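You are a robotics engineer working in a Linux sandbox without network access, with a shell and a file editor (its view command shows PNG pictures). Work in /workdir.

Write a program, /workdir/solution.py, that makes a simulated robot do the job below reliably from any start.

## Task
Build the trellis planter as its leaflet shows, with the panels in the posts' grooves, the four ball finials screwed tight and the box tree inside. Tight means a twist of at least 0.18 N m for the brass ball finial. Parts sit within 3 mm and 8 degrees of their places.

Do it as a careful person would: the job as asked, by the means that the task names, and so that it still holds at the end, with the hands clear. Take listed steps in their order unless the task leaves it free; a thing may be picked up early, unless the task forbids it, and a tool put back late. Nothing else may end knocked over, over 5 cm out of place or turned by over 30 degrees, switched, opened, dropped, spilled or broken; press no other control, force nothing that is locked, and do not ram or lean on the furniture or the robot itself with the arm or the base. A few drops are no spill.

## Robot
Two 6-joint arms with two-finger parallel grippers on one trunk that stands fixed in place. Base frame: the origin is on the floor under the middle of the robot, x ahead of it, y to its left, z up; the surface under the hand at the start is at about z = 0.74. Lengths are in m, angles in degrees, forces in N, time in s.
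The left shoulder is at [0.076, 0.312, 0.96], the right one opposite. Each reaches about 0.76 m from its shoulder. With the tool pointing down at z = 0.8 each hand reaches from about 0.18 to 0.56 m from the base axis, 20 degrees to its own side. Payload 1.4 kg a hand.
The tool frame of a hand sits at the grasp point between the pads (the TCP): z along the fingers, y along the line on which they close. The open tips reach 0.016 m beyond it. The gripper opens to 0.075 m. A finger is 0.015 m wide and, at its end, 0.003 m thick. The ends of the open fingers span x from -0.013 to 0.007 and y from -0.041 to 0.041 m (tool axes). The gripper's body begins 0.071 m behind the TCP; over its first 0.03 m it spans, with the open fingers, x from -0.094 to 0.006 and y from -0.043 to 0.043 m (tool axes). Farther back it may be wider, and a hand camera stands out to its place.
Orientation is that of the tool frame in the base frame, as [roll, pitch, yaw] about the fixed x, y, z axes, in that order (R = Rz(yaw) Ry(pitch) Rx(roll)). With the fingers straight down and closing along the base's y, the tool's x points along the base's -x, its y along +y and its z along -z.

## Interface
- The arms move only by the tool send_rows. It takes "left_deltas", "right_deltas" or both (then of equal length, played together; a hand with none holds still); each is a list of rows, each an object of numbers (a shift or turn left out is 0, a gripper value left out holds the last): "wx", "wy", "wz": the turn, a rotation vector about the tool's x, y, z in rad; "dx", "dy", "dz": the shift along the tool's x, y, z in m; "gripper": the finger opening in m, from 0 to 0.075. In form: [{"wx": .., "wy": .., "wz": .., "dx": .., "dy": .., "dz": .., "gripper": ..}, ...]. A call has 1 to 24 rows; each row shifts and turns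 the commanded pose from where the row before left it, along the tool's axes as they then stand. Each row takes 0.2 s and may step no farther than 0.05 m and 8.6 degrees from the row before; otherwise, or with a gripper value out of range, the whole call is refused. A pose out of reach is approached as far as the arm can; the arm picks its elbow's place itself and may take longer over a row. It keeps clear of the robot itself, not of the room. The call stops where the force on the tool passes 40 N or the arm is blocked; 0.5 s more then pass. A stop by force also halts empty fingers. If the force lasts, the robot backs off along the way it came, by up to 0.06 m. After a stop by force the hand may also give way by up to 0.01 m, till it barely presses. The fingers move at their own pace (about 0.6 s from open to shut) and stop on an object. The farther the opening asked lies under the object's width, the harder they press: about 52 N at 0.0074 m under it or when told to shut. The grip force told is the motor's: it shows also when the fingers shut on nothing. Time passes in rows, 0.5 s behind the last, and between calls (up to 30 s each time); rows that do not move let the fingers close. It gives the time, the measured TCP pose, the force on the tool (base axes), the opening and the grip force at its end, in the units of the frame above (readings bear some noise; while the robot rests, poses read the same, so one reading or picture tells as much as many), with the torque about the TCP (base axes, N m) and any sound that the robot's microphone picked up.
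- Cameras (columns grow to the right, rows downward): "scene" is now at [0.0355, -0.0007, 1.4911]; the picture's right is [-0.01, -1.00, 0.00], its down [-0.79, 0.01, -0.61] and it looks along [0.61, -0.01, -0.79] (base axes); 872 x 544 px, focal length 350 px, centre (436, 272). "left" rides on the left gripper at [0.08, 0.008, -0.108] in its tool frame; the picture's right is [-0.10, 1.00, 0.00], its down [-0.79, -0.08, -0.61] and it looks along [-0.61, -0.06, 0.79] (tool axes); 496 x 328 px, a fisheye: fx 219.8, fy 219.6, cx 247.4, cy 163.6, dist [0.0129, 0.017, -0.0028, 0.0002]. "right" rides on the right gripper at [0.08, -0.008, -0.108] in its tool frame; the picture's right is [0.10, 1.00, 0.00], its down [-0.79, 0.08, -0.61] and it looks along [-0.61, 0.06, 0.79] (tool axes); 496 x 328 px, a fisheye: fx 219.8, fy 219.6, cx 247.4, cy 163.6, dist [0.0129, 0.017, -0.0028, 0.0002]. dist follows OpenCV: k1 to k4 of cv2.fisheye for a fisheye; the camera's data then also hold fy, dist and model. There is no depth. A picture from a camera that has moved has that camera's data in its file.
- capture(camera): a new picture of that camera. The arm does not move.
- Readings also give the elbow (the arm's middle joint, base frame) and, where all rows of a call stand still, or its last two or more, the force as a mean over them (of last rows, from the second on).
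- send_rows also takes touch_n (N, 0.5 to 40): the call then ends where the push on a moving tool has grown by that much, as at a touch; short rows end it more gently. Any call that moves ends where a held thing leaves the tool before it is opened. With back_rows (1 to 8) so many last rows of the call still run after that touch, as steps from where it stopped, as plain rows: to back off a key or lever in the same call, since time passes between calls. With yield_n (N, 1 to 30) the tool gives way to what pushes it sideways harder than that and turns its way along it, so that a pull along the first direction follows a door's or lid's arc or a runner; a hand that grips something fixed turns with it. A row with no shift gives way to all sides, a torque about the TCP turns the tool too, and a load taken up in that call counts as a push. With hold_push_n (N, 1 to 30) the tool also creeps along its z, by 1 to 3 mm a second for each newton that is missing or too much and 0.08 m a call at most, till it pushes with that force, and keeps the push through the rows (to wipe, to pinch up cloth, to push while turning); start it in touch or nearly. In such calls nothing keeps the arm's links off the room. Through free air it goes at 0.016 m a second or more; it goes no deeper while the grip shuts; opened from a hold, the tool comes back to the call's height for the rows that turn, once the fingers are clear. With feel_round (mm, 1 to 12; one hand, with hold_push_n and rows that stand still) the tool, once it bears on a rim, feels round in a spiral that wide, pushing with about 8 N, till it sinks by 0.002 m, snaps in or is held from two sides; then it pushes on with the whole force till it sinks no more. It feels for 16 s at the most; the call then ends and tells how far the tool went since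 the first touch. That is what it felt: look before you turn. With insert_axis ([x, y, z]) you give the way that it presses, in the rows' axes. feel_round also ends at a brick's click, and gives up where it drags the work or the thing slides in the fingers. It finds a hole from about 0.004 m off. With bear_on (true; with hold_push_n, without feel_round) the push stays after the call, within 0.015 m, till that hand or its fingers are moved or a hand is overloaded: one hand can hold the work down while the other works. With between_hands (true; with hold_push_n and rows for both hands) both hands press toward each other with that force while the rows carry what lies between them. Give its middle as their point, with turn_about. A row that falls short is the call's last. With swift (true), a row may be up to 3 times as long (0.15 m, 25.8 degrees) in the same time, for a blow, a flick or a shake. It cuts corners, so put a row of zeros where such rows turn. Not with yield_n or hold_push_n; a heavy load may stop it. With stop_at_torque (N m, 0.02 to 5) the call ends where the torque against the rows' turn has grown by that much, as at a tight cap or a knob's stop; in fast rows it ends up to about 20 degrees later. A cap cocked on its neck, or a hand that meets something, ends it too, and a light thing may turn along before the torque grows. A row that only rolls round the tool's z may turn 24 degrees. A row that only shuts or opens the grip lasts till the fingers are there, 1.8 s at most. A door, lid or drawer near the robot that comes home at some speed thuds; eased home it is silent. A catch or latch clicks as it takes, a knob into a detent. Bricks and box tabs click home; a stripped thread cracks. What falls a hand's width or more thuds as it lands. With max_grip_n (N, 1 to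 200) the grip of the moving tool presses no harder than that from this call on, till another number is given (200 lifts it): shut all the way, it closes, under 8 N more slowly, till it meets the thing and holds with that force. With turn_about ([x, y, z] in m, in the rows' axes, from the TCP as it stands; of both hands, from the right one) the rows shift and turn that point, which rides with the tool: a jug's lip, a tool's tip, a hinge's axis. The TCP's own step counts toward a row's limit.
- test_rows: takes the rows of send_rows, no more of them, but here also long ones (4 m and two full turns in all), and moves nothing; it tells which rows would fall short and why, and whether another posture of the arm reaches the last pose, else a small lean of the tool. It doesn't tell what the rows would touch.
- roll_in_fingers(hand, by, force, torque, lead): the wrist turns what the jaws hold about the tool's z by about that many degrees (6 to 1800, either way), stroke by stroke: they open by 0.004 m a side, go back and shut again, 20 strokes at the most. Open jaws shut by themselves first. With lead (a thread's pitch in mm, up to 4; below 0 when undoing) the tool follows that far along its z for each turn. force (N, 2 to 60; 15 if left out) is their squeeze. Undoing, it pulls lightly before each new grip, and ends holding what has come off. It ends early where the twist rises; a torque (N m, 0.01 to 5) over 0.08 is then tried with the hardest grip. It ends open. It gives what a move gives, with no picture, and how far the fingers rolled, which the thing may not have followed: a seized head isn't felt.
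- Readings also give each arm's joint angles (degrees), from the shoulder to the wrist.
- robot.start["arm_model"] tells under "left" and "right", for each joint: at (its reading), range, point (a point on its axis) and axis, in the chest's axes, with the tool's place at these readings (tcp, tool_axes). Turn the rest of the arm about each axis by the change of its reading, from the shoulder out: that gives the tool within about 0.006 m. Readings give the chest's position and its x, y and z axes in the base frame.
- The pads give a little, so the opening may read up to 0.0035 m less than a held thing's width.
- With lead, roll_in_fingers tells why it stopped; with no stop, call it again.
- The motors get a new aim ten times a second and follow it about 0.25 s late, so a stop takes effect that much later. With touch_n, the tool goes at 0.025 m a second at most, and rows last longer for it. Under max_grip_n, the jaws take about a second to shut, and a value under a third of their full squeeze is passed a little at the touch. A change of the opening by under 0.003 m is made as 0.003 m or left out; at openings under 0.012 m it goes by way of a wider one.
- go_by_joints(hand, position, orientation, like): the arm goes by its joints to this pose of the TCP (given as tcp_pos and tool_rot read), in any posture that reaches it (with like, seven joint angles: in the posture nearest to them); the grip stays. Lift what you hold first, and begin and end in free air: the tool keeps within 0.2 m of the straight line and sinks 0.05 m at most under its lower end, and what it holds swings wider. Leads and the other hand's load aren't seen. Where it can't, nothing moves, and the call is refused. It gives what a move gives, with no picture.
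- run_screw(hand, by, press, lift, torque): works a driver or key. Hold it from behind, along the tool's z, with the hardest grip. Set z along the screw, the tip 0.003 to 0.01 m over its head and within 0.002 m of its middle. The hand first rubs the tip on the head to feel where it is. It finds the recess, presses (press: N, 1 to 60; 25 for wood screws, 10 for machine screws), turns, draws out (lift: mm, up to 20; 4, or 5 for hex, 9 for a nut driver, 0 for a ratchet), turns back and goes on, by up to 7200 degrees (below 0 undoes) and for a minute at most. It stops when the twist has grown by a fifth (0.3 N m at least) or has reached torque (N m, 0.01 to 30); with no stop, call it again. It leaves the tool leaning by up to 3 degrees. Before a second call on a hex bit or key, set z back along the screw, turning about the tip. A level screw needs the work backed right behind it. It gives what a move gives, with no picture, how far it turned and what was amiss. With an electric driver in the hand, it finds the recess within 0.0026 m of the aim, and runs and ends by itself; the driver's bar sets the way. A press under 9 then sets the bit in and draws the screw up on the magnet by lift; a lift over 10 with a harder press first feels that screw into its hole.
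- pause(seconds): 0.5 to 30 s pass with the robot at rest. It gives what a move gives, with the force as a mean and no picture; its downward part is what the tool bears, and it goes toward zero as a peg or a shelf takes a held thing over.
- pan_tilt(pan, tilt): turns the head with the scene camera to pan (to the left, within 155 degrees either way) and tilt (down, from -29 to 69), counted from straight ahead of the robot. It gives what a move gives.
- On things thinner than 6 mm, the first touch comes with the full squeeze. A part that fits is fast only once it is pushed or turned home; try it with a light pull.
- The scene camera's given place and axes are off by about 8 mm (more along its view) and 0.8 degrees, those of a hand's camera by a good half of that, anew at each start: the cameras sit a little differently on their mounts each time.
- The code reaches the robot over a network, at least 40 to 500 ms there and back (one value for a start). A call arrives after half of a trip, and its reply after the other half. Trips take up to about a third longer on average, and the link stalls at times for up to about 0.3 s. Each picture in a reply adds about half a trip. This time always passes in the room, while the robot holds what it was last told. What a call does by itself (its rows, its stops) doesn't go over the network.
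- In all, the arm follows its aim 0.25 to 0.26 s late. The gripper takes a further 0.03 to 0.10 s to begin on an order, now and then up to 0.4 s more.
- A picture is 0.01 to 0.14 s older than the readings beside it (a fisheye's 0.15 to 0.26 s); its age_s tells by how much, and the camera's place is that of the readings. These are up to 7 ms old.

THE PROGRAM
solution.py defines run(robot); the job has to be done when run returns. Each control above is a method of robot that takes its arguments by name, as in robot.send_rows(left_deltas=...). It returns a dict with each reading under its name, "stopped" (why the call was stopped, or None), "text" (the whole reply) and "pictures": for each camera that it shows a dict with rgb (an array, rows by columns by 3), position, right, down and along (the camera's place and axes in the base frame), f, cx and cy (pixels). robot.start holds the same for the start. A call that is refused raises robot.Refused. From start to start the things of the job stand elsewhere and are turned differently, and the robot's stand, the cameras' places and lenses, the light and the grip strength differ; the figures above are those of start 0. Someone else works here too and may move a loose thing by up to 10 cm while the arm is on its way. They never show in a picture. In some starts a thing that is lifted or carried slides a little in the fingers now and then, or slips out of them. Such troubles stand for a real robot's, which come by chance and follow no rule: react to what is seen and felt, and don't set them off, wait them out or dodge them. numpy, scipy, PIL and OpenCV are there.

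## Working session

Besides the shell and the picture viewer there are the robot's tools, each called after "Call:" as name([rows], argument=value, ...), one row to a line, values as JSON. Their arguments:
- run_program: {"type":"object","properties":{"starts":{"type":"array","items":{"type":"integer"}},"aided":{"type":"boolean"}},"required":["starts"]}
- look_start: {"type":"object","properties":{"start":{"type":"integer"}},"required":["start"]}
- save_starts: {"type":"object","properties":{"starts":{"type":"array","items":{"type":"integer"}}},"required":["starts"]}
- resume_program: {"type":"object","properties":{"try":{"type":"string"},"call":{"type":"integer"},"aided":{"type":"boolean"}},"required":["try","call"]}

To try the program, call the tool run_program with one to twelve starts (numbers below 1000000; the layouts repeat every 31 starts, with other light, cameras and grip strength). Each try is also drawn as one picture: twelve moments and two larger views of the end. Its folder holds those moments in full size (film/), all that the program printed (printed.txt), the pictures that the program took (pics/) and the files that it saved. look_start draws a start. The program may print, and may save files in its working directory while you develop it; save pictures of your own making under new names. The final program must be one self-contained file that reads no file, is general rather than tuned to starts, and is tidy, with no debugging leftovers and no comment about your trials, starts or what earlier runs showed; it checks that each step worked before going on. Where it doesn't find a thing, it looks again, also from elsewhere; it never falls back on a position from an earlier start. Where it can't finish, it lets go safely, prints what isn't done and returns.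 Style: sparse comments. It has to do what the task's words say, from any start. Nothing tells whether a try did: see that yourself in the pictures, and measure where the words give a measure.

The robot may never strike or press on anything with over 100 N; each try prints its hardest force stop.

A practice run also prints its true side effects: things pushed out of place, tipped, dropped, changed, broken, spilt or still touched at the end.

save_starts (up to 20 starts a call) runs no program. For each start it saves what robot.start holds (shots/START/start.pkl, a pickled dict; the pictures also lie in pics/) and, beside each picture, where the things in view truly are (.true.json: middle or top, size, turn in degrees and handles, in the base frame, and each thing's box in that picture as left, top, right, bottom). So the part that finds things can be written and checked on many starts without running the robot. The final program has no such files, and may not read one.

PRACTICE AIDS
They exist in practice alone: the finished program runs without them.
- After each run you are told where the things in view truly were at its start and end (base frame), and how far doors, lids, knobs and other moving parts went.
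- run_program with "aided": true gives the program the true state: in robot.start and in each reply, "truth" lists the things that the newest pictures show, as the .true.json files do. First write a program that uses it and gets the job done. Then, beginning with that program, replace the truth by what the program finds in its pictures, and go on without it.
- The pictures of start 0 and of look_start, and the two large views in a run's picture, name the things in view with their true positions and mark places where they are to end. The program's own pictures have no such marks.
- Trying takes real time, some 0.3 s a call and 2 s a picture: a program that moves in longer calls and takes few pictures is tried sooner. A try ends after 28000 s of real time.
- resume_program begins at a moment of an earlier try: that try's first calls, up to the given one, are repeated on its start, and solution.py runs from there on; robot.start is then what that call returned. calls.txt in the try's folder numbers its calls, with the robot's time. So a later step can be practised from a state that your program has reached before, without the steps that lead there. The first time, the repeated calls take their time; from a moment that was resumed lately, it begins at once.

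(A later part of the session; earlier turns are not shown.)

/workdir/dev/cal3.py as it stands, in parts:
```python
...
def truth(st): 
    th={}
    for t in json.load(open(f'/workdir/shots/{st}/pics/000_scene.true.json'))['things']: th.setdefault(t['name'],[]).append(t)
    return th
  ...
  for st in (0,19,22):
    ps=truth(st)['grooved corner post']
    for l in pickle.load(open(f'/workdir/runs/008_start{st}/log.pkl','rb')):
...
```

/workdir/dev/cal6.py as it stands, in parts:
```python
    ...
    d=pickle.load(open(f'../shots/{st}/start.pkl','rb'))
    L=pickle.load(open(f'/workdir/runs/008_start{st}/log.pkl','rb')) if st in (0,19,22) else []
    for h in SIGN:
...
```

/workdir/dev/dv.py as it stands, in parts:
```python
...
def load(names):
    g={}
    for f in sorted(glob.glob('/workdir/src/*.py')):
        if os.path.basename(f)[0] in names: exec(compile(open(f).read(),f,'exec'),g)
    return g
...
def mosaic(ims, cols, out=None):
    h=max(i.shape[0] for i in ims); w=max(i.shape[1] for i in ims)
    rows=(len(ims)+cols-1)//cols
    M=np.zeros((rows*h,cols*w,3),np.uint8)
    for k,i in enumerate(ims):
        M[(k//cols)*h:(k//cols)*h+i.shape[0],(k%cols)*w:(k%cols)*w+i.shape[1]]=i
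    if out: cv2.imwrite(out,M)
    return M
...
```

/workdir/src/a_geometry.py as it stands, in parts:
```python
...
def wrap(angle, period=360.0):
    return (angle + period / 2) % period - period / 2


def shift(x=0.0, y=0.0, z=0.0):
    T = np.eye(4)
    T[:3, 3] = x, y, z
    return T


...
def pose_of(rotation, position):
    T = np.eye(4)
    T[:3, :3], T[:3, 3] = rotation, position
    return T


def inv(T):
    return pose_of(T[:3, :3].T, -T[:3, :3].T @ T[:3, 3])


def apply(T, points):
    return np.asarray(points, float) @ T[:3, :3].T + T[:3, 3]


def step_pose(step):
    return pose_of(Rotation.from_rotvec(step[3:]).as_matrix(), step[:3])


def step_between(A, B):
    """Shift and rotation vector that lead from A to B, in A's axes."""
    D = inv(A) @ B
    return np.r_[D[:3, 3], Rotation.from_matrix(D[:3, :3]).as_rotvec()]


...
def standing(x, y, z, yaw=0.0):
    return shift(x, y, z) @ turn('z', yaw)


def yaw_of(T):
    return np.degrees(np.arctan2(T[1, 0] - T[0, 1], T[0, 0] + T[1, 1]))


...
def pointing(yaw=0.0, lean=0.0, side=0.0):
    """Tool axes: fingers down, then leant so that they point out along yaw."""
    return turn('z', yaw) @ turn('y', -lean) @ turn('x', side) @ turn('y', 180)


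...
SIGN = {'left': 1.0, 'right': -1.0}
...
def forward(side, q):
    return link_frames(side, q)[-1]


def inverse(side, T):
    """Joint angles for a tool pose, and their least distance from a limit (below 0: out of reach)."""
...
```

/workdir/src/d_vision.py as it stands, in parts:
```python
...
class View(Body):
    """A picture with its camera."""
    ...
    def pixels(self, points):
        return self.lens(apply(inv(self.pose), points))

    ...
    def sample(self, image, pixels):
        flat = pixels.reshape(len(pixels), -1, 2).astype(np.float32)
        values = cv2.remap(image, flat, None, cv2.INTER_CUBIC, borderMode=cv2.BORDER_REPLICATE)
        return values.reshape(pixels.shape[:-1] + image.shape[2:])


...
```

View /workdir/v/b.png

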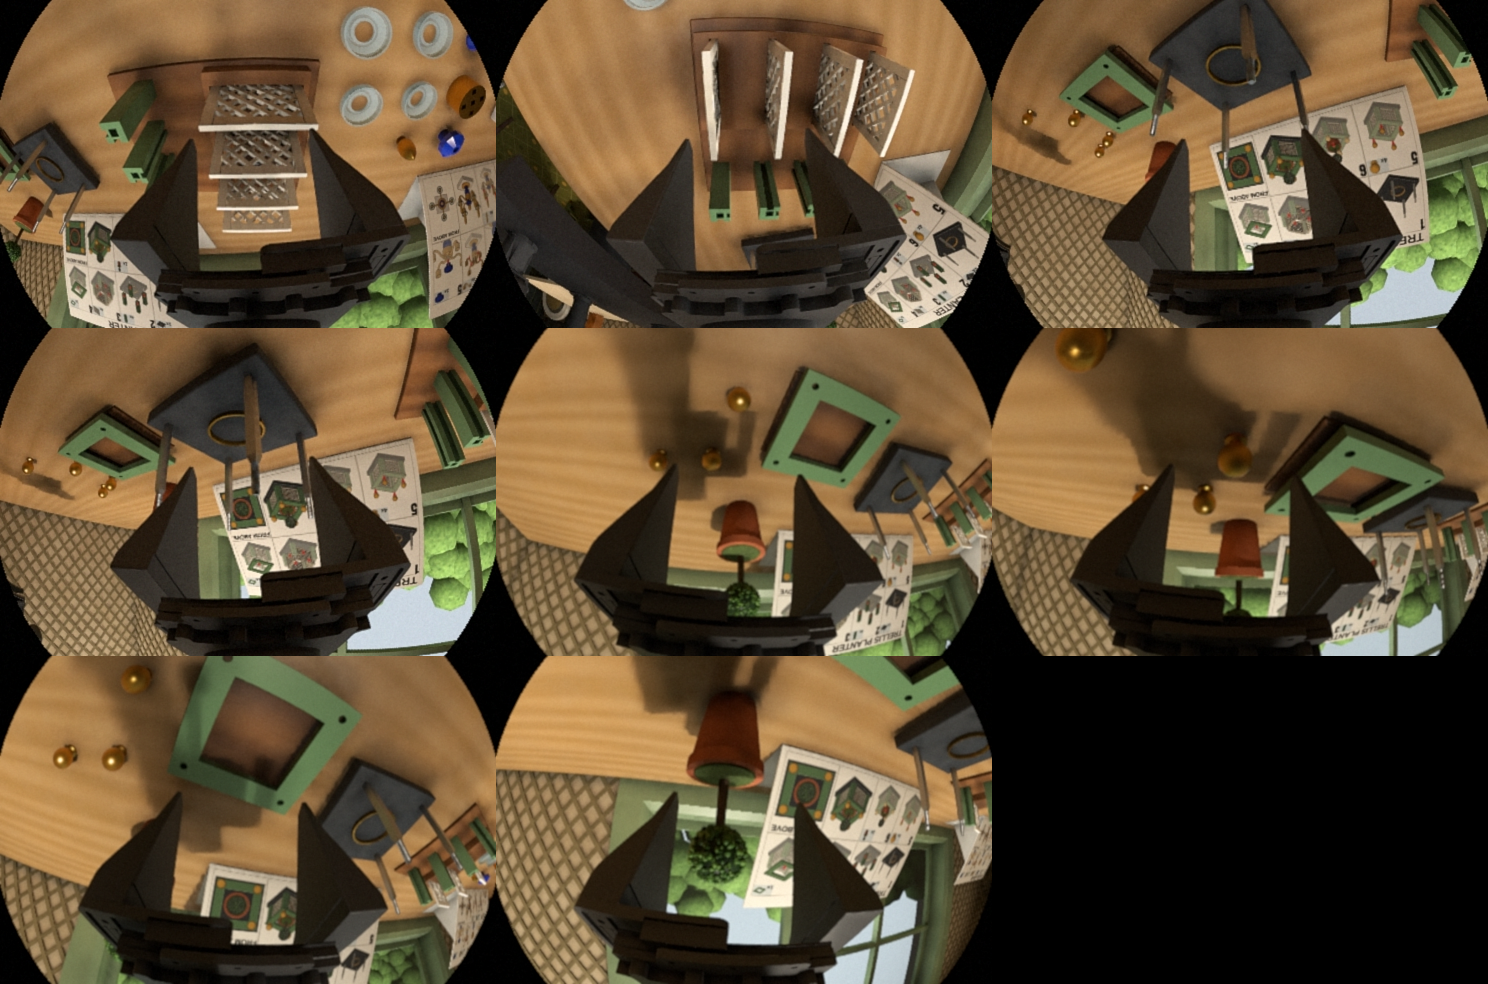

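```bash
cd /workdir; python - <<'E'
import sys;sys.path.insert(0,'dev')
from dv import *
globals().update(load('abd'))
T0={'left':shift(.33,.05,.9)@pointing(-30,10),'right':shift(.5,-.3,.92)@pointing(0,25)}
def jac(h,q):
    T=forward(h,q);J=[]
    for u in np.eye(6):
        s=step_between(T,forward(h,q+1e-3*u))/np.radians(1e-3);J.append(np.r_[T[:3,:3]@s[:3],T[:3,:3]@s[3:]])
    return np.array(J).T
for st in (0,7):
  L=[l for l in pickle.load(open(f'runs/009_start{st}/log.pkl','rb')) if l['tag']=='stair'][:75]
  for h in SIGN:
    q0=inverse(h,T0[h])[0];J=jac(h,q0)
    lag=np.radians([l['d']-l['q'][h] for l in L]);tau=np.array([J.T@l['f'][h] for l in L])
    k=[np.polyfit(lag[:,j],-tau[:,j],1) for j in range(6)]
    print(st,h,'kp',np.array(k)[:,0],'bias',np.array(k)[:,1],'res',np.array([np.std(-tau[:,j]-np.polyval(k[j],lag[:,j])) for j in range(6)]))
M={h:[] for h in SIGN};F=[]
for st in range(31):
    d=pickle.load(open(f'shots/{st}/start.pkl','rb'))
    for h in SIGN:
        tool=pose_of(Rotation.from_euler('xyz',d[h+'_tool_rot'],degrees=True).as_matrix(),d[h+'_tcp_pos'])
        M[h].append(step_between(tool,View(d['pictures'][h]).pose))
    F.append([d['pictures']['left']['f'],d['pictures']['right']['f'],d['pictures']['scene']['f'],*d['head pan, tilt'],*d['pictures']['scene']['position'],*d['chest position'],d['left_tcp_pos'][2],d['right_tcp_pos'][2]])
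for h in SIGN: print(np.std(M[h],0)*1000)
print(np.min(F,0),np.max(F,0));print(d.keys());print({k:v for k,v in d['pictures']['left'].items() if k!='rgb'})
ims=[]
for st in range(0,31,2):
    d=pickle.load(open(f'shots/{st}/start.pkl','rb'));v=View(d['pictures']['scene'])
    X,Y=np.meshgrid(np.linspace(.85,.12,230),np.linspace(.6,-.55,362),indexing='ij')
    ims.append(v.sample(v.rgb,v.pixels(np.stack([X,Y,0*X+.75],-1))).clip(0,255).astype(np.uint8)[...,::-1])
mosaic(ims,4,'v/a.png')
E
```

```text
0 left kp [ 20.76 -14.27  65.04  51.97  -3.43   6.61] bias [ 0.04 -0.09  0.08  0.01  0.    0.  ] res [0.16 0.22 0.31 0.21 0.07 0.03]
0 right kp [ 21.75 -15.49  75.8   40.67  -1.54   3.13] bias [ 0.05 -0.06  0.08  0.14 -0.    0.  ] res [0.21 0.26 0.41 0.27 0.08 0.03]
7 left kp [ 11.39 -11.65  67.78  56.73  -1.63   6.17] bias [-0.03 -0.1   0.04  0.05  0.02 -0.  ] res [0.19 0.22 0.34 0.22 0.09 0.04]
7 right kp [ 12.87 -12.98  74.51  47.43  -0.67   2.81] bias [ 0.01 -0.03  0.08  0.07  0.    0.01] res [0.27 0.25 0.46 0.22 0.11 0.03]
[0.58 0.53 0.2  1.29 1.05 1.01]
[1.15 1.14 0.34 1.42 1.03 0.93]
[219.8  219.8  330.4  -12.5   45.4    0.02  -0.02   1.48  -0.    -0.     0.96   0.96   0.96] [219.8  219.8  452.1   16.3   62.2    0.04   0.02   1.5    0.     0.     0.96   1.02   1.03]
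dict_keys(['stopped', 'text', 'time', 'left_tcp_pos', 'left_tool_rot', 'left_force', 'left_moment', 'left_finger_gap', 'left_finger_force', 'left_joint angles', 'left_elbow', 'right_tcp_pos', 'right_tool_rot', 'right_force', 'right_moment', 'right_finger_gap', 'right_finger_force', 'right_joint angles', 'right_elbow', 'chest position', 'chest axes', 'head pan, tilt', 'pictures', 'arm_model'])
{'position': array([0.19, 0.47, 1.07]), 'right': array([0.09, 1.  , 0.01]), 'down': array([ 0.79, -0.07,  0.61]), 'along': array([ 0.61, -0.05, -0.79]), 'f': 219.8, 'cx': 247.4, 'cy': 163.6, 'fy': 219.6, 'dist': array([ 0.01,  0.02, -0.  ,  0.  ]), 'model': 'fisheye', 'age_s': 0.234}
```

View /workdir/v/a.png

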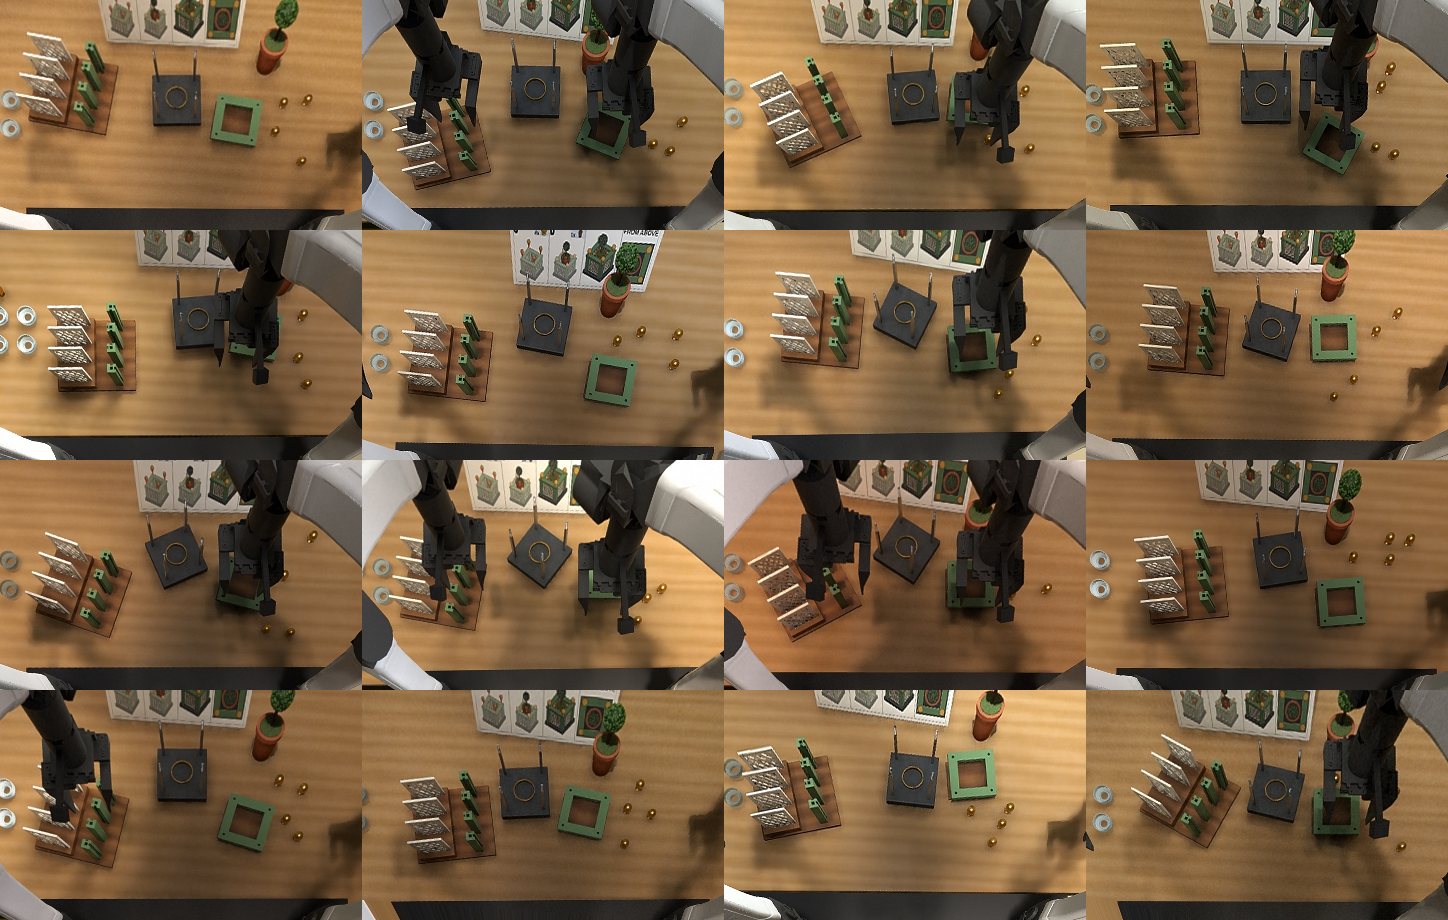

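```bash
cd /workdir; python - <<'E'
import sys;sys.path.insert(0,'dev')
from dv import *
globals().update(load('abd'))
NOM={'left':[0.07984,0.00772,-0.10798,-0.49636,-0.54752,1.60167],'right':[0.07983,-0.00771,-0.10807,-0.53331,-0.4839,1.41514]}
for h in SIGN:
  A=[];B=[];C=[]
  for st in range(31):
    d=pickle.load(open(f'shots/{st}/start.pkl','rb'))
    tool=pose_of(Rotation.from_euler('xyz',d[h+'_tool_rot'],degrees=True).as_matrix(),d[h+'_tcp_pos']);q=np.delete(d[h+'_joint angles'],2)
    t2=View(d['pictures'][h]).pose@inv(step_pose(np.array(NOM[h])))
    A.append(step_between(forward(h,q),tool));B.append(step_between(forward(h,q),t2));C.append(step_between(tool,t2))
  for X in (A,B,C): print(h,np.mean(X,0)*1000,np.std(X,0)*1000)
  print((np.array(C)[:12,:3]*1000).T)
for st in (0,19,22):
  L=pickle.load(open(f'runs/008_start{st}/log.pkl','rb'))
  for h in SIGN:
    C=[]
    for l in L:
        if l['cam']!=h: continue
        d=l['read'];tool=pose_of(Rotation.from_euler('xyz',d[h+'_tool_rot'],degrees=True).as_matrix(),d[h+'_tcp_pos'])
        C.append(step_between(tool,View(l['pic']).pose@inv(step_pose(np.array(NOM[h])))))
    print(st,h,np.median(C,0)*1000,np.std(C,0)*1000,np.array(C[-3:])[:,:3].ravel()*1000)
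print(repr(L[0]['pic']['position'].tolist()),L[0]['pic']['right'].tolist())
E
```

```text
left [ 0.04  0.05 -0.01  0.07  0.13 -0.07] [0.19 0.19 0.21 0.72 0.89 1.04]
left [ 0.04  0.05 -0.01  0.06  0.13 -0.07] [0.61 0.58 0.24 1.05 1.15 1.34]
left [ 0.  0.  0. -0.  0. -0.] [0.59 0.56 0.2  1.09 1.02 0.94]
[[-0.41  0.29 -0.53  0.17 -0.54  0.28 -0.04  0.76 -0.64  1.07 -0.72  0.66]
 [ 0.8   0.65 -0.7  -0.63  0.59  0.42  0.78 -0.17  0.12 -0.13  0.63  0.3 ]
 [ 0.09  0.02 -0.2  -0.08  0.2   0.7   0.1   0.1   0.   -0.29 -0.2  -0.07]]
right [-0.04  0.01  0.02  0.    0.07  0.24] [0.17 0.21 0.23 0.81 0.86 0.96]
right [-0.04  0.01  0.03 -0.    0.07  0.24] [1.15 1.14 0.39 1.16 1.09 1.25]
right [-0. -0.  0. -0. -0. -0.] [1.18 1.16 0.36 1.15 1.13 0.88]
[[ 0.2  -0.08  0.26 -0.39  1.66  1.86  0.63 -1.91  1.08 -1.84  1.34 -1.59]
 [-1.3  -1.57  1.92  0.73 -0.26  0.23 -1.96 -0.28  0.28 -0.44 -0.73 -0.73]
 [-0.05 -0.17 -0.21  0.   -0.13 -0.27 -0.05 -0.1  -0.03 -0.14 -0.18 -0.26]]
0 left [ 0.    0.65 -0.18 -1.45 -1.18  0.25] [0.36 0.21 0.21 0.84 0.92 0.78] [ 0.03  0.73 -0.05 -0.27  0.65 -0.12  0.01  0.8  -0.16]
0 right [ 0.13 -1.01 -0.33 -0.88 -1.5   0.13] [0.49 0.35 0.3  0.83 0.53 0.77] [-0.07 -1.23 -0.12 -0.07 -1.29 -0.17  0.1  -1.1  -0.19]
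19 left [-0.61  0.67  0.49 -1.31  1.3  -1.59] [0.4  0.46 0.39 1.46 1.   0.84] [-0.53  0.57  0.1  -0.71  0.53 -0.06 -0.7   0.44 -0.03]
19 right [ 1.15  1.1  -0.42 -1.86  0.82 -0.82] [0.8  0.79 0.49 0.94 1.11 0.74] [ 1.63  0.69 -0.    1.77  0.66  0.27  1.92  0.57 -0.04]
22 left [-0.43  0.55  0.04 -1.04 -1.36  0.55] [0.4  0.23 0.19 0.92 1.2  0.8 ] [-0.65  0.55  0.   -0.66  0.61 -0.08 -0.56  0.58 -0.03]
22 right [ 0.75 -0.2  -0.56 -0.51 -1.8   0.09] [0.28 0.61 0.35 1.17 1.02 0.79] [ 0.89 -0.2  -0.11  0.81 -0.4   0.    0.75 -0.5  -0.01]
[0.1742, 0.4317, 1.075] [0.0969, 0.995, 0.0246]
```

```bash
cd /workdir; df -h . | tail -1; mkdir -p old; cp src/*.py old/; sed -i 's#/workdir/src/#/workdir/old/#' dev/dv.py; python - <<'E'
import sys;sys.path.insert(0,'dev')
from dv import *
globals().update(load('abd'))
R=[];F=[];TT=[]
for st in range(31):
    th={}
    for t in json.load(open(f'shots/{st}/pics/000_scene.true.json'))['things']: th.setdefault(t['name'],[]).append(t)
    P=th['trellis panel'];Q=th.get('grooved corner post',[])
    if len(P)==4 and len(Q)==4:
        c=np.mean([p['centre'] for p in Q],0);d=np.subtract(P[3]['centre'],P[0]['centre'])+np.subtract(Q[3]['centre'],Q[0]['centre'])
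        G=standing(*c[:2],0,np.degrees(np.arctan2(d[1],d[0])))
        R.append([np.r_[apply(inv(G),p['centre'])[:2]*1000,wrap(p['yaw']-yaw_of(G)+10)-10] for p in Q+P])
    tr=th.get('potted box tree',[])
    fs=[np.array(f['centre'][:2]) for f in th.get('brass ball finial',[])]
    if tr and fs: F.append((min(np.linalg.norm(f-tr[0]['centre'][:2]) for f in fs),max(np.linalg.norm(f-[.06,-.3]) for f in fs),min([np.linalg.norm(f-g) for f in fs for g in fs if f is not g]+[1]),np.linalg.norm(np.array(tr[0]['centre'][:2])-[.06,-.3])))
print(len(R));print(np.mean(R,0),np.std(R,0));print(np.min(F,0),np.max(F,0))
E
grep -o "panel rack[^;]*" runs/*/printed.txt | head -3
python - <<'E'
import cv2,numpy as np
a=cv2.imread('/workdir/shots/18/pics/000_scene.png');b=cv2.imread('/workdir/runs/005_start0/pics/028_left.png')
import pickle
a=pickle.load(open('/workdir/shots/18/start.pkl','rb'))['pictures']['scene']['rgb'][...,::-1]
print(a.shape)
cv2.imwrite('/workdir/v/a.png',np.hstack([cv2.resize((255*(a[130:450,450:720]/255.)**.6).astype(np.uint8),None,fx=2,fy=2,interpolation=cv2.INTER_CUBIC),cv2.resize(b[50:210,90:330],None,fx=4,fy=4,interpolation=cv2.INTER_CUBIC)]))
E
```

```text
/dev/vda        252G  1.7G   80G   3% /
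31
[[ -87.02   -0.    -90.02]
 [ -29.01    0.09   -0.02]
 [  28.97   -0.02   89.98]
 [  87.07   -0.06 -180.02]
 [ -87.02  129.93  -90.02]
 [ -28.97  129.87  -90.02]
 [  29.    130.04  -90.02]
 [  87.02  129.99  -90.02]] [[0.26 0.2  0.29]
 [0.25 0.22 0.29]
 [0.24 0.26 0.29]
 [0.24 0.2  0.29]
 [0.43 0.27 0.29]
 [0.45 0.34 0.29]
 [0.44 0.31 0.29]
 [0.4  0.25 0.29]]
[0.09 0.4  0.05 0.55] [0.26 0.58 0.1  0.65]
(544, 872, 3)
```

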